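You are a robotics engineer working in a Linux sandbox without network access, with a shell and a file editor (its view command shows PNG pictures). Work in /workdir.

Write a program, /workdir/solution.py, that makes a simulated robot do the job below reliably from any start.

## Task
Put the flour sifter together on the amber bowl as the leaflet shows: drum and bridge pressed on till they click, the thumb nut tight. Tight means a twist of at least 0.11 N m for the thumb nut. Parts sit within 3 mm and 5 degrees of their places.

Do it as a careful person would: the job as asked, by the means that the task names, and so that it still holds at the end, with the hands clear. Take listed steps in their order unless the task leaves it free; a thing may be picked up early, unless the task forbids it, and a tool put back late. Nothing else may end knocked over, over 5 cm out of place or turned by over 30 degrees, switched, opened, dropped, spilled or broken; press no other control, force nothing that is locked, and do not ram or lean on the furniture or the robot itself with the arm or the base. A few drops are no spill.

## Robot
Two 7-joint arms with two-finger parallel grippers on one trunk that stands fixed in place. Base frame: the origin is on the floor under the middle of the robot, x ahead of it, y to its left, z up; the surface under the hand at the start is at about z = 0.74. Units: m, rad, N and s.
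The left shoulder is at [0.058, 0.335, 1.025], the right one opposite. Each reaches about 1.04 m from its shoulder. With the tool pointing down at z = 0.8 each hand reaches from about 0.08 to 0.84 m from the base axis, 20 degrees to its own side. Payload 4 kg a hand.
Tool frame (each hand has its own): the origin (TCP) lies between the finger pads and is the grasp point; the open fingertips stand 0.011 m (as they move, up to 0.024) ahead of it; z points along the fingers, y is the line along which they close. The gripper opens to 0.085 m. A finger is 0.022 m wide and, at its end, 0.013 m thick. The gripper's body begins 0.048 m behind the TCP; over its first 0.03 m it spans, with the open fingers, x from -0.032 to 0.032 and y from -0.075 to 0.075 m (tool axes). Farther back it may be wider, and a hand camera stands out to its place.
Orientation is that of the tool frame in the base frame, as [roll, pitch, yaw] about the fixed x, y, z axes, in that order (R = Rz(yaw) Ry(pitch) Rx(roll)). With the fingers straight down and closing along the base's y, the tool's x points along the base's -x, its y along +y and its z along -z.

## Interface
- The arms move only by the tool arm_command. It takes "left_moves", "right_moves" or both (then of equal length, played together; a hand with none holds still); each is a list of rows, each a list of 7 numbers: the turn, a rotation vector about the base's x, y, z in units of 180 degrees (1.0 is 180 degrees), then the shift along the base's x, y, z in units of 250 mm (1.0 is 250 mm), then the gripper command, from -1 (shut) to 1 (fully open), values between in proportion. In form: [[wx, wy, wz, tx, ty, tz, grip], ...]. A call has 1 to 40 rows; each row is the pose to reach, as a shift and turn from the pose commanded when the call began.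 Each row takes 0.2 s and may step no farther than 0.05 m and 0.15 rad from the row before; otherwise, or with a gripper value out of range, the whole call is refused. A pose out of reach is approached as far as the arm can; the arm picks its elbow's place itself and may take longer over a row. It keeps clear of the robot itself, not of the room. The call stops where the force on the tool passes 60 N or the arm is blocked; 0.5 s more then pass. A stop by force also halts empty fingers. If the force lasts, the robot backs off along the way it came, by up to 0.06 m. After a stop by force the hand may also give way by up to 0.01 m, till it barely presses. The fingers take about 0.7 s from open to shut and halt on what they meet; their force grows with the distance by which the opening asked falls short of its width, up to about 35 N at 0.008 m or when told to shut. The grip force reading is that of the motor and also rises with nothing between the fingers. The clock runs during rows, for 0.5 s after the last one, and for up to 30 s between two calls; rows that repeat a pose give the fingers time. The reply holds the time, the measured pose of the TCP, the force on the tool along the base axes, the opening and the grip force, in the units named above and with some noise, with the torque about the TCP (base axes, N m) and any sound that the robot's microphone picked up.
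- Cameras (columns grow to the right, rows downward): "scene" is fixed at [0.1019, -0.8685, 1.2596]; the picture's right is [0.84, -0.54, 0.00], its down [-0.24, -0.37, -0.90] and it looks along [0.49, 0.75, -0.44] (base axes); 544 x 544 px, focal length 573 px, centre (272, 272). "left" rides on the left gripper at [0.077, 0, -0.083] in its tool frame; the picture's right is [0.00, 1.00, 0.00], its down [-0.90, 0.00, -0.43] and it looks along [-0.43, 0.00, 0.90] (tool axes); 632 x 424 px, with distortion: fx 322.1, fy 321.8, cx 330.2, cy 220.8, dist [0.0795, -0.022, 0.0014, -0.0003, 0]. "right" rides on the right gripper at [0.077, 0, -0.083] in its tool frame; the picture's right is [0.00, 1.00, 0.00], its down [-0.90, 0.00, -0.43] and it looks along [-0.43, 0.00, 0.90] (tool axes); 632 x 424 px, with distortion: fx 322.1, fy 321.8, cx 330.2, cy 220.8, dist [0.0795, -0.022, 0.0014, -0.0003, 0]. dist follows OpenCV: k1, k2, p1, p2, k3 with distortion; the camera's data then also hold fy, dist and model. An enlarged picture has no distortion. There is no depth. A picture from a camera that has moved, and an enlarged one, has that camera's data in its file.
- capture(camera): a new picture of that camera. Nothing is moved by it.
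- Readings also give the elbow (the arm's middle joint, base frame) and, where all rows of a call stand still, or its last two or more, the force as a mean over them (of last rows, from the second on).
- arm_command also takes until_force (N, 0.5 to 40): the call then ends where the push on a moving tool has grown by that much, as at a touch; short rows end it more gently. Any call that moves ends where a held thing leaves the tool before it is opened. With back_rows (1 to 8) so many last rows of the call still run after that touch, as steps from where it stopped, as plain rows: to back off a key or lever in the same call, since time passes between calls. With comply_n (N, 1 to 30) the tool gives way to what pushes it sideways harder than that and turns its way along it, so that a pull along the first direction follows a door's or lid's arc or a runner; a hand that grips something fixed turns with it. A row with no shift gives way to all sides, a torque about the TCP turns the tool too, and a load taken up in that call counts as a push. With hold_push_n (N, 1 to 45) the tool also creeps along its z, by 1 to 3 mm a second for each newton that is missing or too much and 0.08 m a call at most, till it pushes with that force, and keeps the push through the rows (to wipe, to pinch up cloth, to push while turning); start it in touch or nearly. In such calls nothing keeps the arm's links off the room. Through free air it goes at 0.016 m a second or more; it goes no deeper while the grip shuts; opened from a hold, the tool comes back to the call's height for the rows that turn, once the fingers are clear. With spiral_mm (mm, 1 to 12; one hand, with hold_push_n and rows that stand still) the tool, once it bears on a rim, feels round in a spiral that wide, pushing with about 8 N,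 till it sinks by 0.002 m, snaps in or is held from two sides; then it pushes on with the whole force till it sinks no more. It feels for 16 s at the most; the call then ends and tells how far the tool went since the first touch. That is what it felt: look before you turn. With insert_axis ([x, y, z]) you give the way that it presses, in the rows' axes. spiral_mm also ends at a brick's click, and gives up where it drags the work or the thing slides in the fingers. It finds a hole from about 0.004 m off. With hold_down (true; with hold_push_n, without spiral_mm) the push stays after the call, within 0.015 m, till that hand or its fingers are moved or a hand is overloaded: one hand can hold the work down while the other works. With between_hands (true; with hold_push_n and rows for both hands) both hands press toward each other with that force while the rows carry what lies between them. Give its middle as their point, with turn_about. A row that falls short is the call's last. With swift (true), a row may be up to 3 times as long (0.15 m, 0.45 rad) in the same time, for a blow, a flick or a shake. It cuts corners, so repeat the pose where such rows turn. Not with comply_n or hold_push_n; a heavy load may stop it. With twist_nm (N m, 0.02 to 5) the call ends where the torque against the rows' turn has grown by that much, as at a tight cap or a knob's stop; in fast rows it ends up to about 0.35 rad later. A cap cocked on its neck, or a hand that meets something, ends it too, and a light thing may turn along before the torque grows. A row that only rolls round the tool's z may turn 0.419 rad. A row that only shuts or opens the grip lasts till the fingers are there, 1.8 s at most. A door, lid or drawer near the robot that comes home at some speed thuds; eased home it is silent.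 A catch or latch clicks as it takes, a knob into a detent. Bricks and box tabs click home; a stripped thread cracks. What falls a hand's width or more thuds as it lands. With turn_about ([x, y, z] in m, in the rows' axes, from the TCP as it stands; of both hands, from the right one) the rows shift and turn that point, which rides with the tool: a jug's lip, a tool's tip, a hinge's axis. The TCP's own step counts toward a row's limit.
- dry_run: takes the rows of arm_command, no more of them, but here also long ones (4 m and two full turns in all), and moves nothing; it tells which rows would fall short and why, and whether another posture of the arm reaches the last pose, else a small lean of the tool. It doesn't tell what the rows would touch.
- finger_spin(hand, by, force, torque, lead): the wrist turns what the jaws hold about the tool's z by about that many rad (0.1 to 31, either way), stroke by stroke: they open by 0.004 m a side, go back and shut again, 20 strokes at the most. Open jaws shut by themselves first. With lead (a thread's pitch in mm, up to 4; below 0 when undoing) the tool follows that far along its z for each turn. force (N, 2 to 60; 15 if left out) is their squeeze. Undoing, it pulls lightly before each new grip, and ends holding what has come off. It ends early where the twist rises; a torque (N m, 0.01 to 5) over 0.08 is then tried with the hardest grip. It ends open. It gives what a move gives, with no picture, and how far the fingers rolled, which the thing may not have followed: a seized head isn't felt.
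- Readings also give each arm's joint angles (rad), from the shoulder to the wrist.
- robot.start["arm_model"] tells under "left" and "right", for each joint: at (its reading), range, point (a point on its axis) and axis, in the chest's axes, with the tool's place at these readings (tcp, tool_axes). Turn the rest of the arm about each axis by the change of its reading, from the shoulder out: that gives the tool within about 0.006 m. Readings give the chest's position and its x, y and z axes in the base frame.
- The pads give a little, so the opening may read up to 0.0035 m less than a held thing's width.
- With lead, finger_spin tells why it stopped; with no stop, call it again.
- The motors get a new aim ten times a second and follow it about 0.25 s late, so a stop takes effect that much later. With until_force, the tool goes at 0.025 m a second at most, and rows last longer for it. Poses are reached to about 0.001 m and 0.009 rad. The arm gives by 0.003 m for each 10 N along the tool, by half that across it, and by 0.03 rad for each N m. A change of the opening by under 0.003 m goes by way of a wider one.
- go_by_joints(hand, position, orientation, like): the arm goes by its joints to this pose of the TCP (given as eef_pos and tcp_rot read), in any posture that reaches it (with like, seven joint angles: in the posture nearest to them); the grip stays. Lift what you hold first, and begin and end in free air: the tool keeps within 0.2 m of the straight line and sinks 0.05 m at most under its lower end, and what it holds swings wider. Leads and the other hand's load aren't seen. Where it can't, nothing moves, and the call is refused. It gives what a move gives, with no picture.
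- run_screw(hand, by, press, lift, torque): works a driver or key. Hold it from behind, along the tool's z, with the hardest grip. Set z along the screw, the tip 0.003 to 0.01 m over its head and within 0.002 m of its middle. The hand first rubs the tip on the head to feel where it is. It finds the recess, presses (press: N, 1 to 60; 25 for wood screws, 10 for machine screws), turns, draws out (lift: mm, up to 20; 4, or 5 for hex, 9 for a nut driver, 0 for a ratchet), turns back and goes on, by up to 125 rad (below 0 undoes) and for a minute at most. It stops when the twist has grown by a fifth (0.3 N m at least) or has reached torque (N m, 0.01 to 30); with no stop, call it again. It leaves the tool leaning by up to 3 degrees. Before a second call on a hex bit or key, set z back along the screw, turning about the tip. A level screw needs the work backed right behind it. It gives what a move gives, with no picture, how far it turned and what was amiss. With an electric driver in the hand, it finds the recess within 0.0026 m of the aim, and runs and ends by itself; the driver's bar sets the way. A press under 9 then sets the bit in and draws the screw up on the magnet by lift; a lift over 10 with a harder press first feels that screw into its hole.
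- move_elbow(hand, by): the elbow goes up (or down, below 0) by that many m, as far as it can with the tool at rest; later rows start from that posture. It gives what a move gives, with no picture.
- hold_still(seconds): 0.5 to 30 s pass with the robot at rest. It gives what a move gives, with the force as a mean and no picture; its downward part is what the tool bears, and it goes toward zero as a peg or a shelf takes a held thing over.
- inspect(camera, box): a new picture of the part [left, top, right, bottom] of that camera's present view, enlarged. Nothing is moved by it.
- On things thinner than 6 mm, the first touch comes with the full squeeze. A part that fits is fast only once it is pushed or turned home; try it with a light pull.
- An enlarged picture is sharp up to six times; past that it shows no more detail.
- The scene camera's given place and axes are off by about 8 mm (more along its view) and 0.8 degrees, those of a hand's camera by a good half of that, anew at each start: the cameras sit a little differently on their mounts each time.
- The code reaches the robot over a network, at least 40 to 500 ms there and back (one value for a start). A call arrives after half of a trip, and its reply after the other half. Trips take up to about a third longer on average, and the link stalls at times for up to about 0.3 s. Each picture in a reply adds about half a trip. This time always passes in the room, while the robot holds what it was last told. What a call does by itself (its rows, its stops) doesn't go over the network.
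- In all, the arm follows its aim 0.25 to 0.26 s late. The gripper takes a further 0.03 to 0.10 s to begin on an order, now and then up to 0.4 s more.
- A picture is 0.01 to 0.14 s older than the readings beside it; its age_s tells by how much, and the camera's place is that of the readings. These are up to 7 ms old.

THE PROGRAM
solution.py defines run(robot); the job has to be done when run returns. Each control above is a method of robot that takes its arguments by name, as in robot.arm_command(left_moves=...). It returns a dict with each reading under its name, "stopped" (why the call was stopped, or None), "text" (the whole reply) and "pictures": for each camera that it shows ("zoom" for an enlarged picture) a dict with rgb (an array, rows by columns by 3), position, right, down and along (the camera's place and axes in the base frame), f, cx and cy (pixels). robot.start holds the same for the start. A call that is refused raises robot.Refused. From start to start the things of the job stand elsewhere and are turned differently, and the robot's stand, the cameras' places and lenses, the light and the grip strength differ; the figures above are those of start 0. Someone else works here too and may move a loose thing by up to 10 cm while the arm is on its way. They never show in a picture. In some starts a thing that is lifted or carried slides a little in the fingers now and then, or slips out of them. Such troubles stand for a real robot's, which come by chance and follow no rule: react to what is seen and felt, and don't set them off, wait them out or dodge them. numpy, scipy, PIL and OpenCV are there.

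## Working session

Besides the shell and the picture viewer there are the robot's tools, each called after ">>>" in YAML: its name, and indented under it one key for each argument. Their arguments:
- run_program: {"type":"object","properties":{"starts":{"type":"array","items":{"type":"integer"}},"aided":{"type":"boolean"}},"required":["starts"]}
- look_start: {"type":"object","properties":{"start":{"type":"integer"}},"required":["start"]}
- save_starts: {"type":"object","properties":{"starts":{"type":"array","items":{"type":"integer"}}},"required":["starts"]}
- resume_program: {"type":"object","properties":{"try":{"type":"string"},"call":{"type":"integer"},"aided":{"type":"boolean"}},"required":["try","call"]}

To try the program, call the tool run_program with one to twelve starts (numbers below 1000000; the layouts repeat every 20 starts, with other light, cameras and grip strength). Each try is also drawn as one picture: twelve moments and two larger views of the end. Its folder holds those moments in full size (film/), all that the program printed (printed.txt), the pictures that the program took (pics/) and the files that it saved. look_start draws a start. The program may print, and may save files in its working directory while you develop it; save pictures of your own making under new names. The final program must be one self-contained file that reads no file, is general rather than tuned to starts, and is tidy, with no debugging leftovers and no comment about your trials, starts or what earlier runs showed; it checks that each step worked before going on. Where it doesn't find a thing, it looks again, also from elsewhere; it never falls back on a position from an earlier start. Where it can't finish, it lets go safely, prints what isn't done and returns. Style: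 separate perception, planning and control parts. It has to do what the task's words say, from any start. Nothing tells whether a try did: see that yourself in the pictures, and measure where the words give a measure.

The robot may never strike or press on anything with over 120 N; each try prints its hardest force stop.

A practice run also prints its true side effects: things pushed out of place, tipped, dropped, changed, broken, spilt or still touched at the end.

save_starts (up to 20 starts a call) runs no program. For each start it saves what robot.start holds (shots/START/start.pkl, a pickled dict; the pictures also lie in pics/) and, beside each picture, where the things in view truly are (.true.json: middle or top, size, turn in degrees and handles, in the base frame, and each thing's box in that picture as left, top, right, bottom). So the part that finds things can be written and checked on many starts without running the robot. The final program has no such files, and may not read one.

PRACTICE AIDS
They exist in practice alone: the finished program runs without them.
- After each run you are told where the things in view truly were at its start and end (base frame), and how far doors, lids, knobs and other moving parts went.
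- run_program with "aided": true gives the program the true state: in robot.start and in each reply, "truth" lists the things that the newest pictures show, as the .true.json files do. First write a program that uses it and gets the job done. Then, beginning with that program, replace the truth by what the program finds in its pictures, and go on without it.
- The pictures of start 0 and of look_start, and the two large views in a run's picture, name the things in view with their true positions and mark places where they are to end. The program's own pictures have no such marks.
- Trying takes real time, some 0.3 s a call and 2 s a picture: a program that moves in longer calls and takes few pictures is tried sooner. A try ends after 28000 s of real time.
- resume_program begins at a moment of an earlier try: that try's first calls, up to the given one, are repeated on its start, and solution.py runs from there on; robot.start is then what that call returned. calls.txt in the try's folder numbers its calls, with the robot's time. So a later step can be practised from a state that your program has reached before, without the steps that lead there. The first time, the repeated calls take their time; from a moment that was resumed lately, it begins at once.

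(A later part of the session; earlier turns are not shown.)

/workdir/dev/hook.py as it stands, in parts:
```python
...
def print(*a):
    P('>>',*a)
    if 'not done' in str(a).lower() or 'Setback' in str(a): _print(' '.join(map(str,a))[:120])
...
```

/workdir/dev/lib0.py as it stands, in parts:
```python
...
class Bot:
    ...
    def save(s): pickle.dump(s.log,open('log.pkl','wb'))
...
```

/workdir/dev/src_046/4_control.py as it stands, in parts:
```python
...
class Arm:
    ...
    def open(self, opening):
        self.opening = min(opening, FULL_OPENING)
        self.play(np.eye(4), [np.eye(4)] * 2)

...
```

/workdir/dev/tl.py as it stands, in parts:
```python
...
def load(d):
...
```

```bash
cd /workdir; sed -n 1300,1775p solution.py
```

```text
    def travel(self, arm, end):
        self.park(self.other(arm))
        self.parked.discard(arm)
        self.fly(arm, end)

    def look(self, arm, target, *wish):
        self.park(self.other(arm))
        tools = rank_views(arm.posture, self.things(), self.back, np.asarray(target), *wish)
        self.travel(arm, next(filter(arm.reaches, (tools[k * k] for k in range(9))), tools[0]))

    def look_closely(self, arm, target, distance, points):
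        """Enlarged views of these points round a target, from two sides."""
        yaw, views = heading(arm.pose), []
        for sideways in (0.4, -0.4):
            self.look(arm, target, distance, yaw, sideways)
            views.append(arm.picture(points))
        return views

    def glance(self, arm, shape, guess, spread):
        """One enlarged view of a thing from where the hand is, and the thing's pose in it."""
        view = arm.picture(frame_points(shape, guess, 0.012))
        fit = fit_shape(shape, guess, [view], spread, others=self.hiding(shape, guess))
        if not trusted(fit):
            raise Setback(f"the {shape.name} is not where it was")
        return view, fit.pose

    def sweep(self, arm):
        """Whole pictures of an arm's half of the table, from other places each time."""
        x, views = self.depth + (0.02, -0.03, 0.06)[self.surveys % 3], []
        for y, sideways, outward in SWEEP:
            self.look(arm, (x, y * arm.sign, TABLE), 0.42, np.pi, sideways * arm.sign, outward)
            views.append(arm.picture())
        return views

    def find_tray(self, arm, views):
        return next(search_shape(TRAY, views, (0.5, 0.33 * arm.sign), 0.2, TABLE))

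    def calibrate(self, arm, views):
        """Find how a hand's camera sits, by looking at one blue ring from many sides."""
        ring, pose = find_ring(views, (self.depth, 0.25 * arm.sign), (0.26, 0.43))
        facing = np.arctan2(*(place_of(pose) - arm.shoulder)[1::-1]) + np.pi
        close_ups = []
        for distance, yaw, *wish in CALIBRATION_VIEWS:
            self.look(arm, carry(pose, (0, 0, 0.7 * ring.height)), distance, facing + yaw, *wish)
            close_ups.append(arm.picture(frame_points(ring, pose, 0.025)))
        mount = find_mount(ring, pose, close_ups)
        if mount is None:
            raise Setback(f"the {ring.name} did not stay still for the {arm.side} camera")
        arm.mount = mount
        for view in views:
            view.mount = mount
        self.calibrated.add(arm)

    def examine(self, part, guess, floor):
        """The fit of a small part in close views of a place where it may have fallen."""
        middle = carry(guess, part.middle)
        views = self.look_closely(self.arms[int(middle[1] < 0)], middle, 0.24,
                                  frame_points(part, guess, 0.035))
        return find_fallen(part, views, middle, floor)

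    def find(self, shape, last, views, floor):
        """A thing's pose in the views: near where it was last, else anywhere; None if not seen."""
        fits = [] if last is None else [fit_loose(shape, last, views, self.hiding(shape, last))]
        if not fits or merit(fits[0]) < CLEAR_FIT:
            fits += find_standing(shape, views, (self.depth, 0), BENCH_HALF_SIZE, floor)
        for rough in sorted(fits, key=merit, reverse=True)[:5]:
            if shape in TIPPED and max(map(merit, fits)) < CLEAR_FIT:
                fits.append(self.examine(shape, rough.pose, floor))
        best = max(fits, key=merit)
        return best.pose if trusted(best) else None

    def survey(self):
        """Look over the whole table with both hands and note where everything is."""
        views = []
        for arm in self.arms:
            own = self.sweep(arm)
            if not self.calibrated:
                guess, self.depth = self.depth, self.find_tray(arm, own)[0, 3]
                if abs(self.depth - guess) > 0.03:
                    own += self.sweep(arm)
            if arm not in self.calibrated:
                self.calibrate(arm, own)
            views += own
        self.surveys += 1
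        self.trays = [self.find_tray(arm, views) for arm in self.arms]
        self.depth = np.mean([tray[0, 3] for tray in self.trays])
        widest = next(shape for shape in (DRUM, COLLAR, BOWL) if shape in self.stack)
        last = self.stack[widest]
        pose = self.find(widest, last, views, TABLE if last is None else last[2, 3])
        if pose is None:
            raise Setback(f"the {widest.name} is not to be seen")
        if last is None:
            self.stack[BOWL] = upright(place_of(pose))
        else:
            self.shift_stack(widest, pose)
        for part, last in self.loose.items():
            self.loose[part] = self.find(part, last, views, TABLE + 2 * MM)


class Job:
    """The leaflet's steps."""

    def __init__(self, robot):
        self.bench = Bench(robot)
        self.rig = self.bench.rig
        self.uses = Counter()

    def goals(self, step):
        """The poses that a part may have on the stack.

        The handle faces the nearer arm, which is to turn the nut; the crank, opposite the handle,
        then faces the free hand.
        """
        stack, part = self.bench.stack, step.part
        if part is DRUM:
            yaws = [np.pi if stack[COLLAR][1, 3] < 0.025 else 0.0]
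        elif part is CRANK:
            away = yaw_of(stack[DRUM]) - np.pi / 2
            yaws = [away + wrap(yaw_of(stack[PADDLE]) - away, np.pi / 2)]
        elif part.period:
            yaws = yaw_of(stack[DRUM]) + np.arange(0, 6.2, part.period)
        else:
            yaws = np.array(ALL_ROUND) * DEG
        return [upright(place_of(stack[step.base]) + (0, 0, step.seat), yaw) for yaw in yaws]

    def top(self):
        return max(pose[2, 3] + shape.height for shape, pose in self.bench.stack.items())

    def sits(self, step, pose):
        """Whether a part at this pose has gone into its place, fastened or not."""
        goal = self.goals(step)[0]
        lowest = -3 * MM - NUT_TRAVEL * (step.part is NUT)
        return (pose is not None and apart(pose, goal) < 8 * MM
                and lowest < pose[2, 3] - goal[2, 3] < step.slack + 1.5 * MM
                and tilt_of(pose) < (13 if step.part is CRANK else 5) * DEG)

    def clicked(self, step):
        """Whether this step's part is one that latches, and has been heard to."""
        return step.part in PRESSES and self.rig.latches >= step.latches

    def plan(self, arms, part, pose, grasps, goals):
        """The option that suits a part best; a grasp that has been tried counts for less."""
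        def hover(grasp):
            level = self.top() + leeway(part, inverse(grasp.tool)) + 4 * MM
            return shift(z=min(level - goals[0][2, 3], 0.1))

        bench, options = self.bench, []
        lift = shift(z=RUN_IN * (part in bench.loose))
        for arm in arms:
            remote = 5 * np.linalg.norm(arm.shoulder - place_of(pose))
            options += [Option(cost + remote + 8 * self.uses[arm, id(grasp)], arm, grasp, goal)
                        for cost, grasp, goal in rate_grasps(
                            grasps, pose, goals, hover, arm.posture, bench.found(part), bench.back)]
        options.sort(key=lambda option: option.cost)
        for k, (cost, arm, grasp, goal) in enumerate(options[:12]):
            if cost < options[0].cost + 20:
                bench.park(bench.other(arm))
                tool = pose @ grasp.tool
                if arm.reaches(lift @ tool, tool, hover(grasp) @ goal @ grasp.tool):
                    return options[k]
        return options[0]._replace(cost=options[0].cost + 20)

    def approach(self, arm, part, grasp):
        """Come over a part, measuring it from two sides; tells whether the grasp still suits it."""
        bench, pose = self.bench, self.bench.loose[part]
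        self.uses[arm, id(grasp)] += 1
        camera_side = np.cross(place_of(pose) - arm.shoulder, (pose @ grasp.tool)[:3, 0])[2]
        bench.look(arm, carry(pose, part.middle), 0.22, heading(pose @ grasp.tool),
                   -np.copysign(0.45, camera_side))
        arm.open(grasp.opening)
        first, pose = bench.glance(arm, part, pose, doubt(pose))
        tool = pose @ grasp.tool
        bench.travel(arm, shift(z=max(arm.pose[2, 3] - tool[2, 3], RUN_IN)) @ tool)
        arm.descend(pose[2, 3] + part.height + 0.045)
        second, pose = bench.glance(arm, part, pose, (2.5, 2.5, 0.7, 1, 1, 2))
        pose = fit_shape(part, pose, [first, second], (1.5, 1.5, 2, 2, 2, 1),
                         others=bench.hiding(part, pose)).pose
        if tilt_of(pose) < 2 * DEG:
            pose = upright(place_of(pose), yaw_of(pose))
        mistaken = part is NUT and wrong_way_round(pose, [first, second])
        bench.loose[part] = pose @ END_OVER_END if mistaken else pose
        return not mistaken

    def grip(self, arm, part, grasp):
        """Grip the part under the hand, lift it a little, and see that it is in the fingers."""
        pose = self.bench.loose[part]
        tool = pose @ grasp.tool
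        arm.settle(shift(z=arm.pose[2, 3] - tool[2, 3]) @ tool)
        arm.descend(tool[2, 3])
        arm.shut()
        if abs(arm.width - grasp.width) > 2.5 * MM:
            raise Setback(f"the grip on the {part.name} failed")
        arm.load = Load(part, inverse(arm.pose) @ pose, grasp)
        arm.rise(0.015, 4 * MM)
        self.measure_load(arm, arm.picture(frame_points(part, arm.pose @ arm.load.pose, 0.012)))

    def measure_load(self, arm, view):
        part = arm.load.part
        pose = fit_held(part, arm.pose @ arm.load.pose, view)
        if pose is None or not arm.holding:
            raise Setback(f"the {part.name} is not in the fingers as it was")
        arm.load = arm.load._replace(pose=inverse(arm.pose) @ pose)
        if tilt_of(arm.load.grasp.tool @ arm.load.pose) > 20 * DEG:
            raise Setback(f"the {part.name} hangs askew in the fingers")

    def sight(self, arm, step, goal):
        """Over the stack, measure the held part and its base in one picture; gives the new goal."""
        bench, part = self.bench, step.part
        height = self.top() + leeway(part, arm.load.pose) - goal[2, 3]
        bench.travel(arm, shift(z=height) @ goal @ inverse(arm.load.pose))
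        base = bench.stack[step.base]
        view = arm.picture(np.vstack([frame_points(part, arm.pose @ arm.load.pose, 0.01),
                                      frame_points(step.base, base, 0.006)]))
        self.measure_load(arm, view)
        hiding = [(shape, pose) for shape, pose in bench.stack.items()
                  if shape not in (step.base, BOWL)] + [(part, arm.pose @ arm.load.pose)]
        fit = fit_shape(step.base, base, [view], (3, 3, 0.6, 0, 0, 3), others=hiding)
        if fit.support < 0.5:
            raise Setback(f"the {step.base.name} is not where it was")
        bench.shift_stack(step.base, fit.pose)
        return min(self.goals(step), key=lambda new: abs(wrap(yaw_of(new) - yaw_of(goal))))

    def insert(self, arm, step, goal):
        """Lower the held part into its place; gives that place."""
        for attempt in range(4):
            goal = self.sight(arm, step, goal)
            tool = goal @ inverse(arm.load.pose)
            arm.settle(shift(z=self.top() + 4 * MM - goal[2, 3]) @ tool, 0.5 * MM)
            arm.lower(arm.pose[2, 3] - tool[2, 3] + 4 * MM, 3)
            if attempt and arm.pose[2, 3] - tool[2, 3] > step.slack:
                arm.push(6, 3, spiral_mm=3, insert_axis=[0, 0, -1])
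                arm.ease()
                arm.lower(max(arm.pose[2, 3] - tool[2, 3], 0) + 3 * MM, 3)
            if not arm.holding:
                raise Setback(f"the {step.part.name} has left the fingers")
            if arm.pose[2, 3] - tool[2, 3] < step.slack or self.clicked(step):
                return goal
            arm.rise(self.top() + 8 * MM - (arm.pose @ arm.load.pose)[2, 3], 3 * MM)
        raise Setback(f"the {step.part.name} does not go in")

    def press(self, arm, latches):
        """Press down by small steps until so many latches hold, but never hard."""
        for _ in range(8):
            if self.rig.latches >= latches or arm.read("ft_force")[2] > FIRM:
                break
            arm.slide((0, 0, -1.2 * MM), 0.6 * MM)
        arm.ease()

    def release(self, arm):
        arm.open(arm.load.grasp.opening)
        arm.load = None
        arm.rise(0.05)

    def put_down(self, arm):
        """Set the held part down at its place among the loose things."""
        tool = self.bench.loose[arm.load.part] @ inverse(arm.load.pose)
        with suppress(Setback):
            self.bench.travel(arm, shift(z=0.025) @ tool)
        if arm.holding:
            arm.lower(arm.pose[2, 3] - tool[2, 3] + 0.01, 3)
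        self.release(arm)

    def turn_up(self, part):
        """Take a fallen part one move nearer to standing, and leave it on a tray."""
        bench, pose, moves = self.bench, self.bench.loose[part], []
        for (arm, tray), (grasps, leaning, rest) in product(zip(bench.arms, bench.trays),
                                                            righting_moves(part, pose)):
            spot = free_spot(tray, bench.found(part))
            goals = [upright(spot, yaw * DEG) @ leaning for yaw in ALL_ROUND]
            if arm.sign * pose[1, 3] > -0.2:
                moves.append((self.plan([arm], part, pose, grasps, goals), inverse(leaning) @ rest))
        (_, arm, grasp, goal), settling = min(moves, key=lambda move: move[0].cost)
        if self.approach(arm, part, grasp):
            self.grip(arm, part, grasp)
            bench.travel(arm, plumb(shift(z=0.08) @ goal @ grasp.tool))
            bench.loose[part] = goal
            self.put_down(arm)
            bench.loose[part] = goal @ settling
            arm.move(plumb(arm.pose))

    def fetch(self, step):
        """Get a part into the fingers, upright; gives the arm and the part's goal."""
        bench, part = self.bench, step.part
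        if bench.loose[part] is None:
            raise Setback(f"the {part.name} is not to be seen")
        for _ in range(6):
            if tipped(bench.loose[part]):
                self.turn_up(part)
                continue
            _, arm, grasp, goal = self.plan(bench.arms, part, bench.loose[part], GRASPS[part],
                                            self.goals(step))
            if self.approach(arm, part, grasp):
                self.grip(arm, part, grasp)
                return arm, goal
        raise Setback(f"the {part.name} cannot be stood up")

    def place(self, step):
        """Fetch a part and set it in its place."""
        arm, goal = self.fetch(step)
        goal = self.insert(arm, step, goal)
        if step.part in PRESSES:
            self.press(arm, step.latches)
        self.bench.loose[step.part] = goal
        self.release(arm)

    def check(self, step):
        """See from two sides that a part sits in its place; gives the views."""
        bench, part = self.bench, step.part
        pose = bench.loose[part] = bench.stack.pop(part, bench.loose.get(part))
        arm = min(bench.arms, key=lambda arm: apart(arm.pose, pose))
        points = np.vstack([frame_points(part, pose, 0.012),
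                            frame_points(step.base, bench.stack[step.base], 0.005)])
        views = bench.look_closely(arm, carry(pose, part.middle), 0.22 + part.height / 2, points)
        fit = fit_shape(part, pose, views, (2.5, 2.5, 2, 2, 3, 3), others=bench.hiding(part, pose))
        bench.loose[part] = fit.pose
        if not trusted(fit) or not self.sits(step, fit.pose):
            raise Setback(f"the {part.name} does not sit in its place")
        del bench.loose[part]
        x, y, seat = place_of(self.goals(step)[0])
        height = np.clip(fit.pose[2, 3], seat - NUT_TRAVEL * (part is NUT), seat)
        bench.stack[part] = upright((x, y, height), yaw_of(fit.pose))
        bench.shift_stack(part, upright((*fit.pose[:2, 3], height), yaw_of(fit.pose)))
        for member in (PADDLE, CRANK):
            if member in bench.stack and member is not part:
                bench.follow_turn(member, views)
        return views

    def reach_down(self, arms, part, grasps, above):
        """Bring a hand to a part on the stack, this far above one of the grasps; gives its arm."""
        pose = self.bench.stack[part]
        _, arm, grasp, _ = self.plan(arms, part, pose, grasps, [pose])
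        tool = pose @ grasp.tool
        self.bench.travel(arm, shift(z=0.04) @ tool)
        arm.open(grasp.opening)
        arm.settle(shift(z=0.03) @ tool)
        arm.descend(tool[2, 3] + above)
        return arm

    def press_home(self, latches):
        """Press with the fingertips, at one place after another, until so many latches hold."""
        part = BRIDGE if BRIDGE in self.bench.stack else DRUM
        for side in (0, 1, 0):
            arm = self.reach_down(self.bench.arms, part, PRESSES[part][side::2], 9 * MM)
            arm.lower(14 * MM, 3)
            self.press(arm, latches)
            arm.rise(0.04)
            if self.rig.latches >= latches:
                return
        raise Setback(f"the {part.name} does not click")

    def helper(self):
        """The arm that the crank points to."""
        return max(self.bench.arms, key=lambda arm: arm.sign * self.bench.stack[CRANK][1, 0])

    @contextmanager
    def knob_held(self, helper, opening):
        """Have the crank's knob between a hand's fingers for a while."""
        fork = fork_pose(self.bench.stack[CRANK])
        helper.open(0.04)
        self.bench.parked.discard(helper)
        try:
            if (not helper.move(shift(z=0.08) @ fork @ shift(z=-0.1), fork @ shift(z=-0.04))
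                    or helper.slide(place_of(fork) - place_of(helper.pose), 3 * MM, until_force=4)):
                raise Setback("the crank's knob cannot be held")
            helper.open(opening)
            yield
        finally:
            helper.open(0.04)
            helper.move(helper.pose @ shift(z=-0.08))
        self.bench.park(helper)

    def tighten(self):
        """Screw the nut tight while the other hand keeps the crank from turning."""
        bench, helper = self.bench, self.helper()
        arm = self.reach_down([bench.other(helper)], NUT, NUT_HOLDS, 0)
        with self.knob_held(helper, 0.024):
            if not arm.screw(TIGHT):
                raise Setback("the thumb nut does not get tight")
            bench.shift_stack(NUT, shift(*arm.pose[:2, 3], bench.stack[NUT][2, 3]))
            bench.stack[PADDLE] = bench.stack[PADDLE] @ turn(z=-CRANK_PLAY)
            arm.rise(0.05)

    def check_nut(self, step):
        """See that the nut has gone all the way down to the crank, and how the bridge is turned."""
        bench, stack = self.bench, self.bench.stack
        stack[NUT] = shift(z=-NUT_TRAVEL) @ self.goals(step)[0]
        views = self.check(step)
        bridge = fit_shape(BRIDGE, stack[BRIDGE], views, (2, 2, 2, 2, 2, 3),
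                           others=bench.hiding(BRIDGE, stack[BRIDGE])).pose
        if stack[NUT][2, 3] - bridge[2, 3] > step.seat - NUT_TRAVEL + 2.5 * MM:
            raise Setback("the thumb nut is not down on the crank")
        spin = turn(z=yaw_of(bridge) - yaw_of(stack[BRIDGE]))
        stack[BRIDGE], stack[DRUM] = stack[BRIDGE] @ spin, stack[DRUM] @ spin

    def align_crank(self, step):
        """Set the crank opposite the handle, in the middle of its play on the paddle.

        Tightening leaves it at one end of that play. Swung to and fro, it takes the paddle along.
        """
        stack, swing, trim = self.bench.stack, CRANK_PLAY + KNOB_PLAY, 0.0
        for attempt in range(4):
            self.check_nut(step)
            crank, helper = yaw_of(stack[CRANK]), self.helper()
            miss = wrap(yaw_of(stack[BRIDGE]) + np.pi / 2 - crank, np.pi)
            if max(abs(miss), abs(wrap(yaw_of(stack[PADDLE]) - crank, np.pi / 2))) < 3 * DEG:
                return
            trim += 0.6 * miss * bool(attempt)
            self.bench.park(self.bench.other(helper))
            with self.knob_held(helper, 0.02):
                stack[CRANK] = stack[CRANK] @ turn(z=miss)
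                stack[PADDLE] = upright(place_of(stack[PADDLE]), crank + miss)
                for angle in (-swing, swing, -KNOB_PLAY):
                    helper.move(fork_pose(stack[CRANK] @ turn(z=angle + trim)), step=3 * MM)
        raise Setback("the crank does not stay opposite the handle")

    def let_go(self):
        """Put back what a hand still holds, and lift the hands off."""
        for arm in self.bench.arms:
            if arm.holding:
                self.put_down(arm)
            elif arm not in self.bench.parked:
                arm.load = None
                arm.open(max(arm.opening, arm.width + 0.014))
                arm.rise(np.clip(1.0 - arm.pose[2, 3], 0, 0.05))

    def attempt(self, step):
        """Do what is left to do of a step."""
        loose = self.bench.loose
        if step.part in loose and not self.clicked(step) and not self.sits(step, loose[step.part]):
            self.place(step)
        self.check(step)
        if self.rig.latches < step.latches:
            self.press_home(step.latches)
            self.check(step)
        if step.part is NUT:
            self.tighten()
            self.align_crank(step)
        if self.rig.latches < step.latches:
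            raise Setback("a latch has come open")

    def complete(self, step):
        """Try a step until it is done, looking the table over anew after each setback."""
        for attempt in range(6):
            try:
                if attempt:
                    self.let_go()
                if attempt or not self.bench.surveys:
                    self.bench.survey()
                self.attempt(step)
                return True
            except Setback as setback:
                print(f"Setback: {setback}.")
        return False

    def retire(self):
        """Empty both hands and take them clear of everything."""
        for _ in range(3):
            try:
                self.let_go()
                for arm in self.bench.arms:
                    self.bench.park(arm)
                return
            except Setback as setback:
                print(f"Setback: {setback}.")


def run(robot):
    job = Job(robot)
    left = list(dropwhile(job.complete, STEPS))
    job.retire()
    if left:
        print("Not done: fitting the", ", ".join(step.part.name for step in left))
    else:
        print("Done: the sifter is together and its thumb nut is tight.")
```

```bash
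cd /workdir; grep -n -v -E "arm_command$|dry_run$|inspect$|capture$" runs/054_start766/calls.txt | head -40; sed -n 205,260p runs/054_start766/calls.txt; cat dev/hook.py | head -120; cat dev/build.sh
```

```text
288:288 500.2 s move_elbow
319:319 623.0 s finger_spin
320:320 695.0 s finger_spin
321:321 744.7 s finger_spin
205 356.1 s arm_command
206 356.2 s inspect
207 358.2 s arm_command
208 359.1 s arm_command
209 360.0 s arm_command
210 368.7 s arm_command
211 370.3 s arm_command
212 372.0 s arm_command
213 372.3 s dry_run
214 374.2 s arm_command
215 374.4 s inspect
216 374.8 s dry_run
217 377.2 s arm_command
218 377.4 s inspect
219 382.3 s arm_command
220 382.5 s dry_run
221 382.8 s dry_run
222 388.4 s arm_command
223 390.5 s arm_command
224 391.8 s arm_command
225 392.0 s inspect
226 395.9 s arm_command
227 398.4 s arm_command
228 400.2 s arm_command
229 401.5 s arm_command
230 406.4 s arm_command
231 406.7 s dry_run
232 408.6 s arm_command
233 408.7 s capture
234 409.1 s dry_run
235 410.9 s arm_command
236 411.1 s capture
237 411.6 s dry_run
238 413.9 s arm_command
239 414.0 s capture
240 414.4 s dry_run
241 416.8 s arm_command
242 416.9 s capture
243 420.7 s arm_command
244 421.0 s dry_run
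245 422.9 s arm_command
246 423.0 s capture
247 423.4 s dry_run
248 425.3 s arm_command
249 425.5 s capture
250 425.8 s dry_run
251 428.1 s arm_command
252 428.3 s capture
253 428.7 s dry_run
254 431.0 s arm_command
255 431.1 s capture
256 437.5 s dry_run
257 437.7 s dry_run
258 441.2 s arm_command
259 442.5 s arm_command
260 442.6 s inspect

# ---- development hook ----
import pickle as _pk, time as _tm, re as _re
np.set_printoptions(precision=2, suppress=True, linewidth=220)
_out=open('out.txt','w'); _log=[]; _truth={}; _state={'n':0,'pic':0,'t':0}
_print=print
def P(*a): _print(*a,file=_out,flush=True)
def print(*a):
    P('>>',*a)
    if 'not done' in str(a).lower() or 'Setback' in str(a): _print(' '.join(map(str,a))[:120])
def six(a,b): return np.r_[(place_of(b)-place_of(a))/MM,rotation_between(a,b)/DEG]
def true_pose(t):
    n=t['name'].split()[-1]; c=np.array(t['centre'],float); c[2]-=t['size'][2]/2; y=t['yaw']*DEG
    if t['tilt']==0: c[2]=t['foot_top_z'][0]
    if n=='tray': y+=np.pi/2
    return upright(c,y)@{'drum':shift(0,-.0185,0),'crank':shift(-.0247,0,0)}.get(n,np.eye(4))
_call=Rig.call
def _logged(self,control,**a):
    r=_call(self,control,**a); _state['n']+=1
    for t in r.get('truth') or []: _truth[t['name'].replace('sifter ','').replace('amber ','')]=t
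    if control=='dry_run' and 'short' in r['text']: P('   DRY',r['text'][:200])
    if 'time_s' in r:
        h='left' if 'left_moves' in a or a.get('hand')=='left' else 'right' if 'right_moves' in a or a.get('hand')=='right' else _state.get('h','left'); _state['h']=h
        extra=[l for l in r['text'].split('\n') if not _re.match(r'(time_s|left_|right_|chest|(left|right) joints allow|truth)',l)]
        o={k:np.round(v,2).tolist() if k in ('position','orientation','like','by') else v for k,v in a.items() if not k.endswith('_moves')}
        rows=a.get(h+'_moves')
        P(f"  c{_state['n']} t{r['time_s']:.0f} {control[:6]} {h[0]} {len(rows) if rows else ''} {o or ''} p{(np.array(r[h+'_eef_pos'])*1e3).round(1)} f{r[h+'_ft_force']} w{r[h+'_gripper_width']*1e3:.1f} q{np.array(r[h+'_joint angles']).round(1)} e{r[h+'_elbow'][2]:.2f}",'| '+' / '.join(extra)[:330] if extra else '')
    return r
Rig.call=_logged
_pic=Arm.picture
def _picture(self,*a,**k):
    v=_pic(self,*a,**k); _state['pic']+=1; v.id=_state['pic']; v.side=self.side; v.width=self.width; v.call=_state['n']
    _views[v.id]=dict(png=cv2.imencode('.png',v.rgb)[1].tobytes(),stated=v.stated,mount=v.mount,focal=v.focal,centre=v.centre,lens=v.lens,width=v.width,side=v.side,call=v.call,truth=dict(_truth))
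    return v
_views={}
Arm.picture=_picture
_fit=fit_shape
def fit_shape(shape,guess,views,spread,pivot=None,others=(),**k):
    f=_fit(shape,guess,views,spread,pivot,others,**k)
    _log.append(dict(shape=shape.name,guess=guess,views=[v.id for v in views],spread=spread,pivot=pivot,others=[(s.name,p) for s,p in others],fit=tuple(f),k=k,mounts=[v.mount for v in views]))
    P(f"    fit#{len(_log)-1} {shape.name} v{[v.id for v in views]} at{(place_of(f.pose)*1e3).round(1)} yaw{yaw_of(f.pose)/DEG:.1f} tilt{tilt_of(f.pose)/DEG:.1f} d{six(guess,f.pose).round(1)} sup{f.support:.2f} col{f.colour:.2f}")
    return f
_check=Job.check
def _chk(self,step):
    try:
        r=_check(self,step); print('checked',step.part.name,six(self.bench.stack[step.part],[f for f in _log if f['shape']==step.part.name][-1]['fit'][0])); return r
    finally:
        n=step.part.name
        if n in _truth: P('   TRUE',n,_truth[n]['centre'],_truth[n]['yaw'],_truth[n]['tilt'],_truth[n]['foot_top_z'])
Job.check=_chk
_cn=Job.check_nut
def _cn2(self,step):
    try: return _cn(self,step)
    finally: print('final',{n[:5]:(t['yaw'],t['tilt']) for n,t in _truth.items() if 'tray' not in n and 'leaf' not in n})
Job.check_nut=_cn2
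_sm=solve_mount
def solve_mount(s):
    m,p,miss=_sm(s); print('calibrated',round(miss,1),six(np.eye(4),m)); return m,p,miss
_cg=rate_grasps
def rate_grasps(grasps,pose,goals,hover,posture,*a):
    o=_cg(grasps,pose,goals,hover,posture,*a); r=min(o,key=lambda x:x[0]); P('  option','left' if posture.shoulder[1]>0 else 'right',round(r[0],1),six(DOWN,r[1].tool).round()); return o
_plan=Job.plan
def _plan2(self,arms,part,*a):
    r=_plan(self,arms,part,*a); print('grasp',part.name,round(r.cost,1),r.arm.side); return r
Job.plan=_plan2
_ml=Job.measure_load
def _wwr(n,v,f=wrong_way_round):
    r=f(n,v); print('face wrong' if r else 'face right',round(tilt_of(n)/DEG),[t['tilt'] for k,t in _truth.items() if 'nut' in k]); return r
wrong_way_round=_wwr
def _ml2(self,arm,view):
    b=arm.load.pose
    try: _ml(self,arm,view)
    finally: print('in hand',six(b,arm.load.pose))
Job.measure_load=_ml2
_si=Job.sight
def _si2(self,*a):
    _state['goal']=_si(self,*a); return _state['goal']
Job.sight=_si2
_lo=Arm.lower
def _lo2(self,*a,**k):
    r=_lo(self,*a,**k)
    if self.load and 'goal' in _state: print('seated',six(_state['goal'],self.pose@self.load.pose))
    return r
Arm.lower=_lo2
_su=Bench.survey
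def _su2(self):
    _su(self); print('survey',{s.name[:5]:None if p is None else (place_of(p)*1e3).round().astype(int).tolist() for s,p in self.things()})
    if self.surveys>1: print('truth',{n[:6]:(t['centre'],t['tilt']) for n,t in _truth.items() if 'tray' not in n and 'leaf' not in n})
Bench.survey=_su2
_run=run
def run(robot):
    robot.start.setdefault('arm_model',{'left': {'point': [0, [0.0576, 0.3348, 0]]}, 'right': {'point': [0, [0.0576, -0.3348, 0]]}})
    if not {'left','right'}<=set(robot.start.get('pictures') or ()):
        robot.start['pictures']={s:robot.capture(camera=s)['pictures'][s] for s in ('left','right')}
    for t in robot.start.get('truth') or []: _truth[t['name'].replace('sifter ','').replace('amber ','')]=t
    try: _run(robot)
    except Exception as e:
        import traceback; P(traceback.format_exc()); _print("CRASH",repr(e)[:200])
    finally:
        _pk.dump((_views,_log),open('log.pkl','wb'))
        import resource; u=resource.getrusage(resource.RUSAGE_SELF); P('>> cpu',round(u.ru_utime+u.ru_stime),'MB',u.ru_maxrss//1024)
#!/bin/bash
cd /workdir
case "$1" in
 final) cat dev/src/*.py > solution.py;;
 dev) cat dev/src/*.py dev/hook.py > solution.py;;
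 *) cat dev/src/*.py dev/$1.py dev/hook.py > solution.py;;
esac
python3 -m py_compile solution.py && wc -l solution.py
```

```bash
cd /workdir; python3 - <<'E'
import glob,re
from PIL import Image, ImageDraw
rows=[]
for s in (762,763,764,766,768):
    fs=sorted(glob.glob(f'runs/054_start{s}/pics/*.png'))
    # find whole pictures after the first survey -> second survey
    idx=[k for k,f in enumerate(fs) if not 'zoom' in f and int(f.split('/')[-1][:3])>95]
    print(s,[fs[k].split('/')[-1] for k in idx][:10])
    if not idx: continue
    k=idx[0]
    rows.append((s,[fs[k-2],fs[k-1],fs[k],fs[min(k+1,len(fs)-1)]]))
M=Image.new('RGB',(400*4,268*len(rows)))
for r,(s,fs) in enumerate(rows):
    for c,f in enumerate(fs):
        im=Image.open(f).convert('RGB').resize((400,268))
        ImageDraw.Draw(im).text((4,4),f'{s} {f.split("/")[-1]}',fill=(255,255,0))
        M.paste(im,(400*c,268*r))
M.save('/tmp/m054b.png')
E
```

```text
762 ['114_left.png', '117_left.png', '120_left.png', '124_left.png', '128_right.png', '131_right.png', '135_right.png', '138_right.png']
763 ['308_left.png', '311_left.png', '314_left.png', '317_left.png', '321_right.png', '324_right.png', '328_right.png', '331_right.png']
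764 ['100_left.png', '103_left.png', '107_left.png', '110_left.png', '115_right.png', '118_right.png', '121_right.png', '125_right.png']
766 ['271_left.png', '275_left.png', '278_left.png', '281_left.png', '285_right.png', '288_right.png', '291_right.png', '295_right.png']
768 ['162_left.png', '165_left.png', '168_left.png', '171_left.png', '176_right.png', '179_right.png', '182_right.png', '185_right.png']
```

View /tmp/m054b.png

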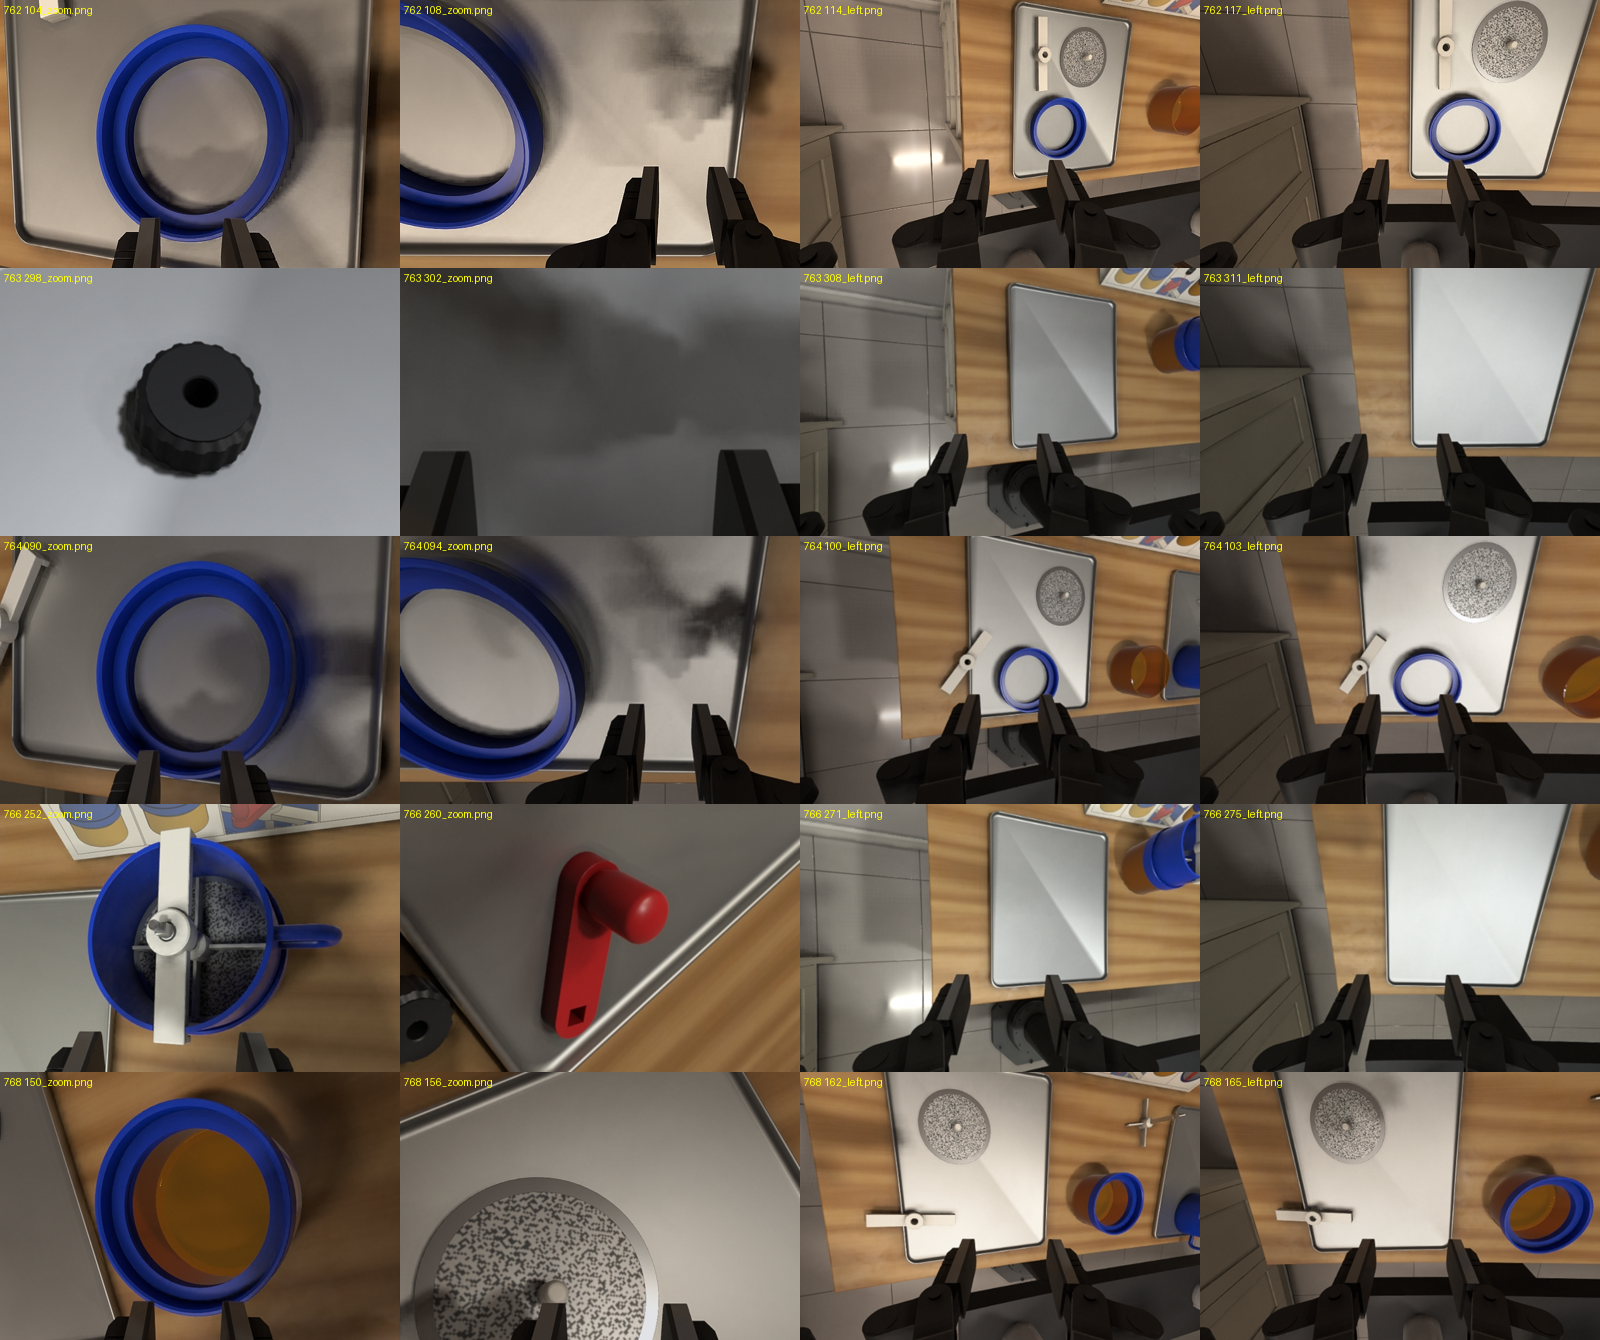

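```bash
cd /workdir; dev/build.sh dev; cat dev/s.sh
```

```text
1875 solution.py
python3 /workdir/dev/sm.py "$@" | sed 's/|\(coll\|mesh\|drum\|padd\|brid\|cran\|thum\)-/\1/g; s/the [a-z]* arm was stopped on its way: //g; s/ s[0-9]\{2,3\}\.[0-9]\/[^ ~^]*/ v/g; s/ cr-pa [3-7] cr-dr [-0-9]* tilt [0-9]//; s/colll meshl drumr\* paddr bridl\*/../; s/ cr-dr//; s/ tilt//; s/cr-pa//' | cut -c1-600; date
```

>>> run_program:
  starts: [766]
  aided: true

```text
start 766: the program ran to its end; ended at 764 s after 325 calls; force stops 0; side effects: none; picture: runs/055_start766/film.png
truly, at the start (base frame, m): amber bowl middle [0.643, 0.015, 0.77], turned -55.0 degrees; sifter collar middle [0.469, 0.224, 0.757], turned -91.0 degrees; mesh disc middle [0.648, 0.245, 0.754], turned 76.0 degrees; sifter paddle middle [0.657, -0.284, 0.79], turned 102.0 degrees; sifter crank middle [0.665, -0.461, 0.762], turned 145.0 degrees; sifter drum middle [0.462, -0.301, 0.775], turned -47.0 degrees; sifter bridge middle [0.612, 0.383, 0.757], turned 143.0 degrees; thumb nut middle [0.639, -0.521, 0.747], turned -15.0 degrees; mesh tray middle [0.547, 0.262, 0.746], turned -91.0 degrees; drum tray middle [0.549, -0.362, 0.746], turned -92.0 degrees
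truly, at the end (base frame, m): amber bowl middle [0.643, 0.015, 0.77], turned -55.0 degrees; sifter collar middle [0.642, 0.016, 0.803], turned -107.0 degrees; mesh disc middle [0.642, 0.015, 0.813], turned 75.0 degrees; sifter paddle middle [0.642, 0.016, 0.853], turned 90.0 degrees; sifter crank middle [0.643, 0.043, 0.894], turned 90.0 degrees; sifter drum middle [0.642, -0.003, 0.837], turned 180.0 degrees; sifter bridge middle [0.642, 0.016, 0.865], turned 180.0 degrees; thumb nut middle [0.642, 0.017, 0.895], turned -11.0 degrees; drum tray middle [0.549, -0.362, 0.746], turned -92.0 degrees; mesh tray middle [0.547, 0.262, 0.746], turned -91.0 degrees
```

```bash
cd /workdir; cp dev/final_054.py solution.py; grep -n "Setback" runs/055_start766/out.txt; n=$(grep -n "grasp crank" runs/055_start766/out.txt | head -1 | cut -d: -f1); sed -n "$((n-5)),$((n+22))p" runs/055_start766/out.txt | cut -c1-330
```

```text
>> checked bridge [ 0.    0.    0.24  0.16  0.13 -0.  ]
   TRUE bridge [0.643, 0.015, 0.865] -180.0 0 [0.854, 0.876]
  option left 345.0 [28.  0. 28.  0. 14.  0.]
  option right 12.0 [ 16.   0.  28.   0. -14.   0.]
  c229 t391 arm_co l 17  p[370.1 560.4 999.7] f[0.2, 0.6, -0.8] w46.1 q[-0.5  0.2  0.1  1.7 -0.   1.2  0.7] e1.43 
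>> grasp crank 15.5 right
  c232 t394 arm_co r 10  p[ 637.6 -387.4  845.9] f[0.8, -1.2, -0.1] w27.7 q[ 0.7  1.   0.9  1.5 -0.   0.7 -0.7] e1.26 
  c233 t396 arm_co r 2  p[ 637.5 -387.5  845.9] f[-0.5, -0.7, 0.0] w33.9 q[ 0.7  1.   0.8  1.5 -0.   0.7 -0.7] e1.26 
    fit#220 crank v[59] at[ 685.4 -475.9  743.8] yaw144.6 tilt0.7 d[-0.1 -0.4  0.2 -0.7 -0.5 -0. ] sup0.96 col0.67
  c235 t398 arm_co r 8  p[ 672.4 -465.   872.3] f[-0.1, -0.8, -0.7] w33.9 q[-0.2  1.2  0.4  0.5 -0.4  1.8 -0.3] e1.19 
  c236 t402 arm_co r 16 {'until_force': 4} p[ 671.9 -465.2  825.3] f[0.3, -0.3, 0.0] w33.9 q[-0.2  1.2  0.4  0.6 -0.4  1.6 -0.2] e1.18 
    fit#221 crank v[60] at[ 685.3 -475.3  744. ] yaw144.6 tilt0.3 d[-0.1  0.6  0.2  0.5 -0.2 -0.1] sup1.00 col0.47
    fit#222 crank v[59, 60] at[ 685.5 -475.5  744.5] yaw144.6 tilt0.5 d[ 0.2 -0.2  0.5 -0.   0.2  0. ] sup0.98 col0.55
  c238 t404 arm_co r 2  p[ 672.3 -466.6  825.2] f[0.1, 0.0, 0.7] w33.9 q[-0.2  1.2  0.4  0.6 -0.4  1.6 -0.2] e1.18 
  c239 t408 arm_co r 18 {'until_force': 4} p[ 672.2 -466.1  772.4] f[0.4, -0.3, 0.8] w33.9 q[-0.2  1.2  0.4  0.7 -0.4  1.5 -0.2] e1.16 
  c240 t410 arm_co r 2  p[ 672.2 -466.   772.4] f[0.2, 0.3, -0.7] w20.0 q[-0.2  1.2  0.4  0.7 -0.4  1.5 -0.2] e1.16 
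  c241 t411 arm_co r 4  p[ 672.1 -465.9  787.3] f[0.0, -0.1, -0.4] w20.0 q[-0.2  1.2  0.4  0.6 -0.4  1.6 -0.2] e1.17 
    fit#223 crank v[61] at[ 685.1 -475.1  759.4] yaw144.3 tilt0.0 d[-0.3  0.3 -0.1  0.1  0.1 -0.2] sup0.97 col0.54
    fit#224 crank v[61] at[ 684.7 -474.7  758.8] yaw144.3 tilt0.4 d[-0.7  0.7 -0.6  0.4  0.3 -0.2] sup0.99 col0.56
    fit#225 crank v[61] at[ 684.7 -474.7  758.8] yaw144.3 tilt0.4 d[-0.7  0.7 -0.6  0.4  0.3 -0.2] sup0.99 col0.56
>> in hand [-0.41 -0.1   0.16  0.06 -0.15  0.24]
  c243 t418 arm_co r 29  p[642.8  30.3 959.6] f[0.2, 0.9, -0.9] w20.0 q[ 0.6  0.9  0.5  0.7 -0.6  1.5 -1.8] e1.27 
    fit#226 crank v[62] at[643.1  14.9 931.7] yaw90.5 tilt0.3 d[ 0.1  0.4  0.1  0.  -0.1  0.2] sup0.91 col0.84
    fit#227 crank v[62] at[643.2  15.6 931. ] yaw90.4 tilt0.7 d[ 0.2  1.1 -0.6  0.2 -0.6  0.1] sup0.93 col0.86
    fit#228 crank v[62] at[643.2  15.6 930.9] yaw90.3 tilt0.8 d[ 0.3  1.1 -0.7  0.1 -0.7  0.1] sup0.93 col0.87
>> in hand [-0.43 -0.14  0.05  0.08 -0.04 -0.27]
    fit#229 bridge v[62] at[642.8  15.5 854.3] yaw-179.9 tilt0.0 d[-0.2  0.7  0.4  0.   0.  -0.1] sup0.91 col0.69
  c245 t421 arm_co r 4  p[642.9  31.5 930. ] f[-0.8, 0.3, 0.9] w20.0 q[ 0.6  1.   0.5  0.8 -0.6  1.4 -1.8] e1.27 
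```

```bash
cd /workdir; cat > /tmp/a.py <<'E'
import json,numpy as np,importlib.util
sp=importlib.util.spec_from_file_location('s','dev/final_054.py'); s=importlib.util.module_from_spec(sp); sp.loader.exec_module(s)
import glob
for f in sorted(glob.glob('runs/054_start766/pics/*.json')):
    n=int(f.split('/')[-1][:3])
    if 255<n<330 and 'zoom' in f:
        d=json.load(open(f)); 
        print(f[-13:],np.round(d['position'],3),np.round(d['along'],2))
E
python3 /tmp/a.py; cat > solution.py <<'E'
def run(robot):
    print(robot.start["text"][:1500])
E
```

```text
260_zoom.json [ 0.513 -0.52   0.898] [ 0.76  0.19 -0.62]
300_zoom.json [ 0.684 -0.368  0.948] [-0.18 -0.36 -0.92]
303_zoom.json [ 0.751 -0.521  0.886] [-0.53  0.37 -0.77]
309_zoom.json [ 0.75  -0.52   0.849] [-0.52  0.36 -0.77]
311_zoom.json [ 0.643 -0.064  1.02 ] [-0.    0.64 -0.77]
322_zoom.json [0.518 0.066 1.084] [ 0.47 -0.01 -0.88]
325_zoom.json [ 0.634 -0.074  1.093] [ 0.03  0.58 -0.81]
```

>>> resume_program:
  try: "054_start766"
  call: 226

```text
start 766: the program ran to its end; ended at 397 s after 0 calls; force stops 0; side effects: none; picture: runs/056_start766/film.png
truly, at the start (base frame, m): amber bowl middle [0.643, 0.015, 0.77], turned -55.0 degrees; sifter collar middle [0.469, 0.224, 0.757], turned -91.0 degrees; mesh disc middle [0.648, 0.245, 0.754], turned 76.0 degrees; sifter paddle middle [0.657, -0.284, 0.79], turned 102.0 degrees; sifter crank middle [0.665, -0.461, 0.762], turned 145.0 degrees; sifter drum middle [0.462, -0.301, 0.775], turned -47.0 degrees; sifter bridge middle [0.612, 0.383, 0.757], turned 143.0 degrees; thumb nut middle [0.639, -0.521, 0.747], turned -15.0 degrees; mesh tray middle [0.547, 0.262, 0.746], turned -91.0 degrees; drum tray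 middle [0.549, -0.362, 0.746], turned -92.0 degrees
truly, at the end (base frame, m): amber bowl middle [0.643, 0.015, 0.77], turned -55.0 degrees; sifter collar middle [0.643, 0.015, 0.803], turned -106.0 degrees; mesh disc middle [0.643, 0.015, 0.813], turned 76.0 degrees; sifter paddle middle [0.643, 0.015, 0.853], turned 90.0 degrees; sifter crank middle [0.665, -0.461, 0.762], turned 145.0 degrees; sifter drum middle [0.643, -0.004, 0.837], turned -179.0 degrees; sifter bridge middle [0.643, 0.015, 0.865], turned -179.0 degrees; thumb nut middle [0.639, -0.521, 0.747], turned -15.0 degrees; drum tray middle [0.549, -0.362, 0.746], turned -92.0 degrees; mesh tray middle [0.547, 0.262, 0.746], turned -91.0 degrees
time_s: 396.8
left_eef_pos: [0.3699, 0.5605, 0.9989]
left_tcp_rot: [3.142, 0.004, 0.002]
left_ft_force: [0.0, -0.5, 0.4]
left_torque: [-0.03, 0.0, -0.01]
left_gripper_width: 0.0462
left_grip_force: 0.1
left_joint angles: [-0.51, 0.236, 0.162, 1.747, -0.038, 1.164, 0.682]
left_elbow: [0.1456, 0.3807, 1.4322]
right_eef_pos: [0.6267, -0.5108, 0.8512]
right_tcp_rot: [2.615, 0.094, -2.38]
right_ft_force: [-0.9, 0.2, -0.6]
right_torque: [-0.01, -0.01, 0.02]
right_gripper_width: 0.034
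right_grip_force: 0.0
right_joint angles: [-0.436, 1.358, 0.091, 0.197, -0.375, 2.046, -1.972]
right_elbow: [0.4329, -0.5077, 1.1144]
right hand out of reach, approached as far as the arm can: row 11 (row 11: joint 6 at its end (1 is at the shoulder); short by 0.001 m and 0.07 rad)
right joints allow a turn about the tool's z of: [1.047, -5.061]
chest position: [0.0, -0.0001, 1.0248]
chest axes: [[1.0, 0.0, 0.0], [0.0, 1.0, 0.0], [0.0, 0.0, 1.0]]
```

```bash
cd /workdir; cp dev/final_054.py solution.py; ls runs | grep -E "start(77|78|79)[0-9]$" | head
```

```text
(no output)
```

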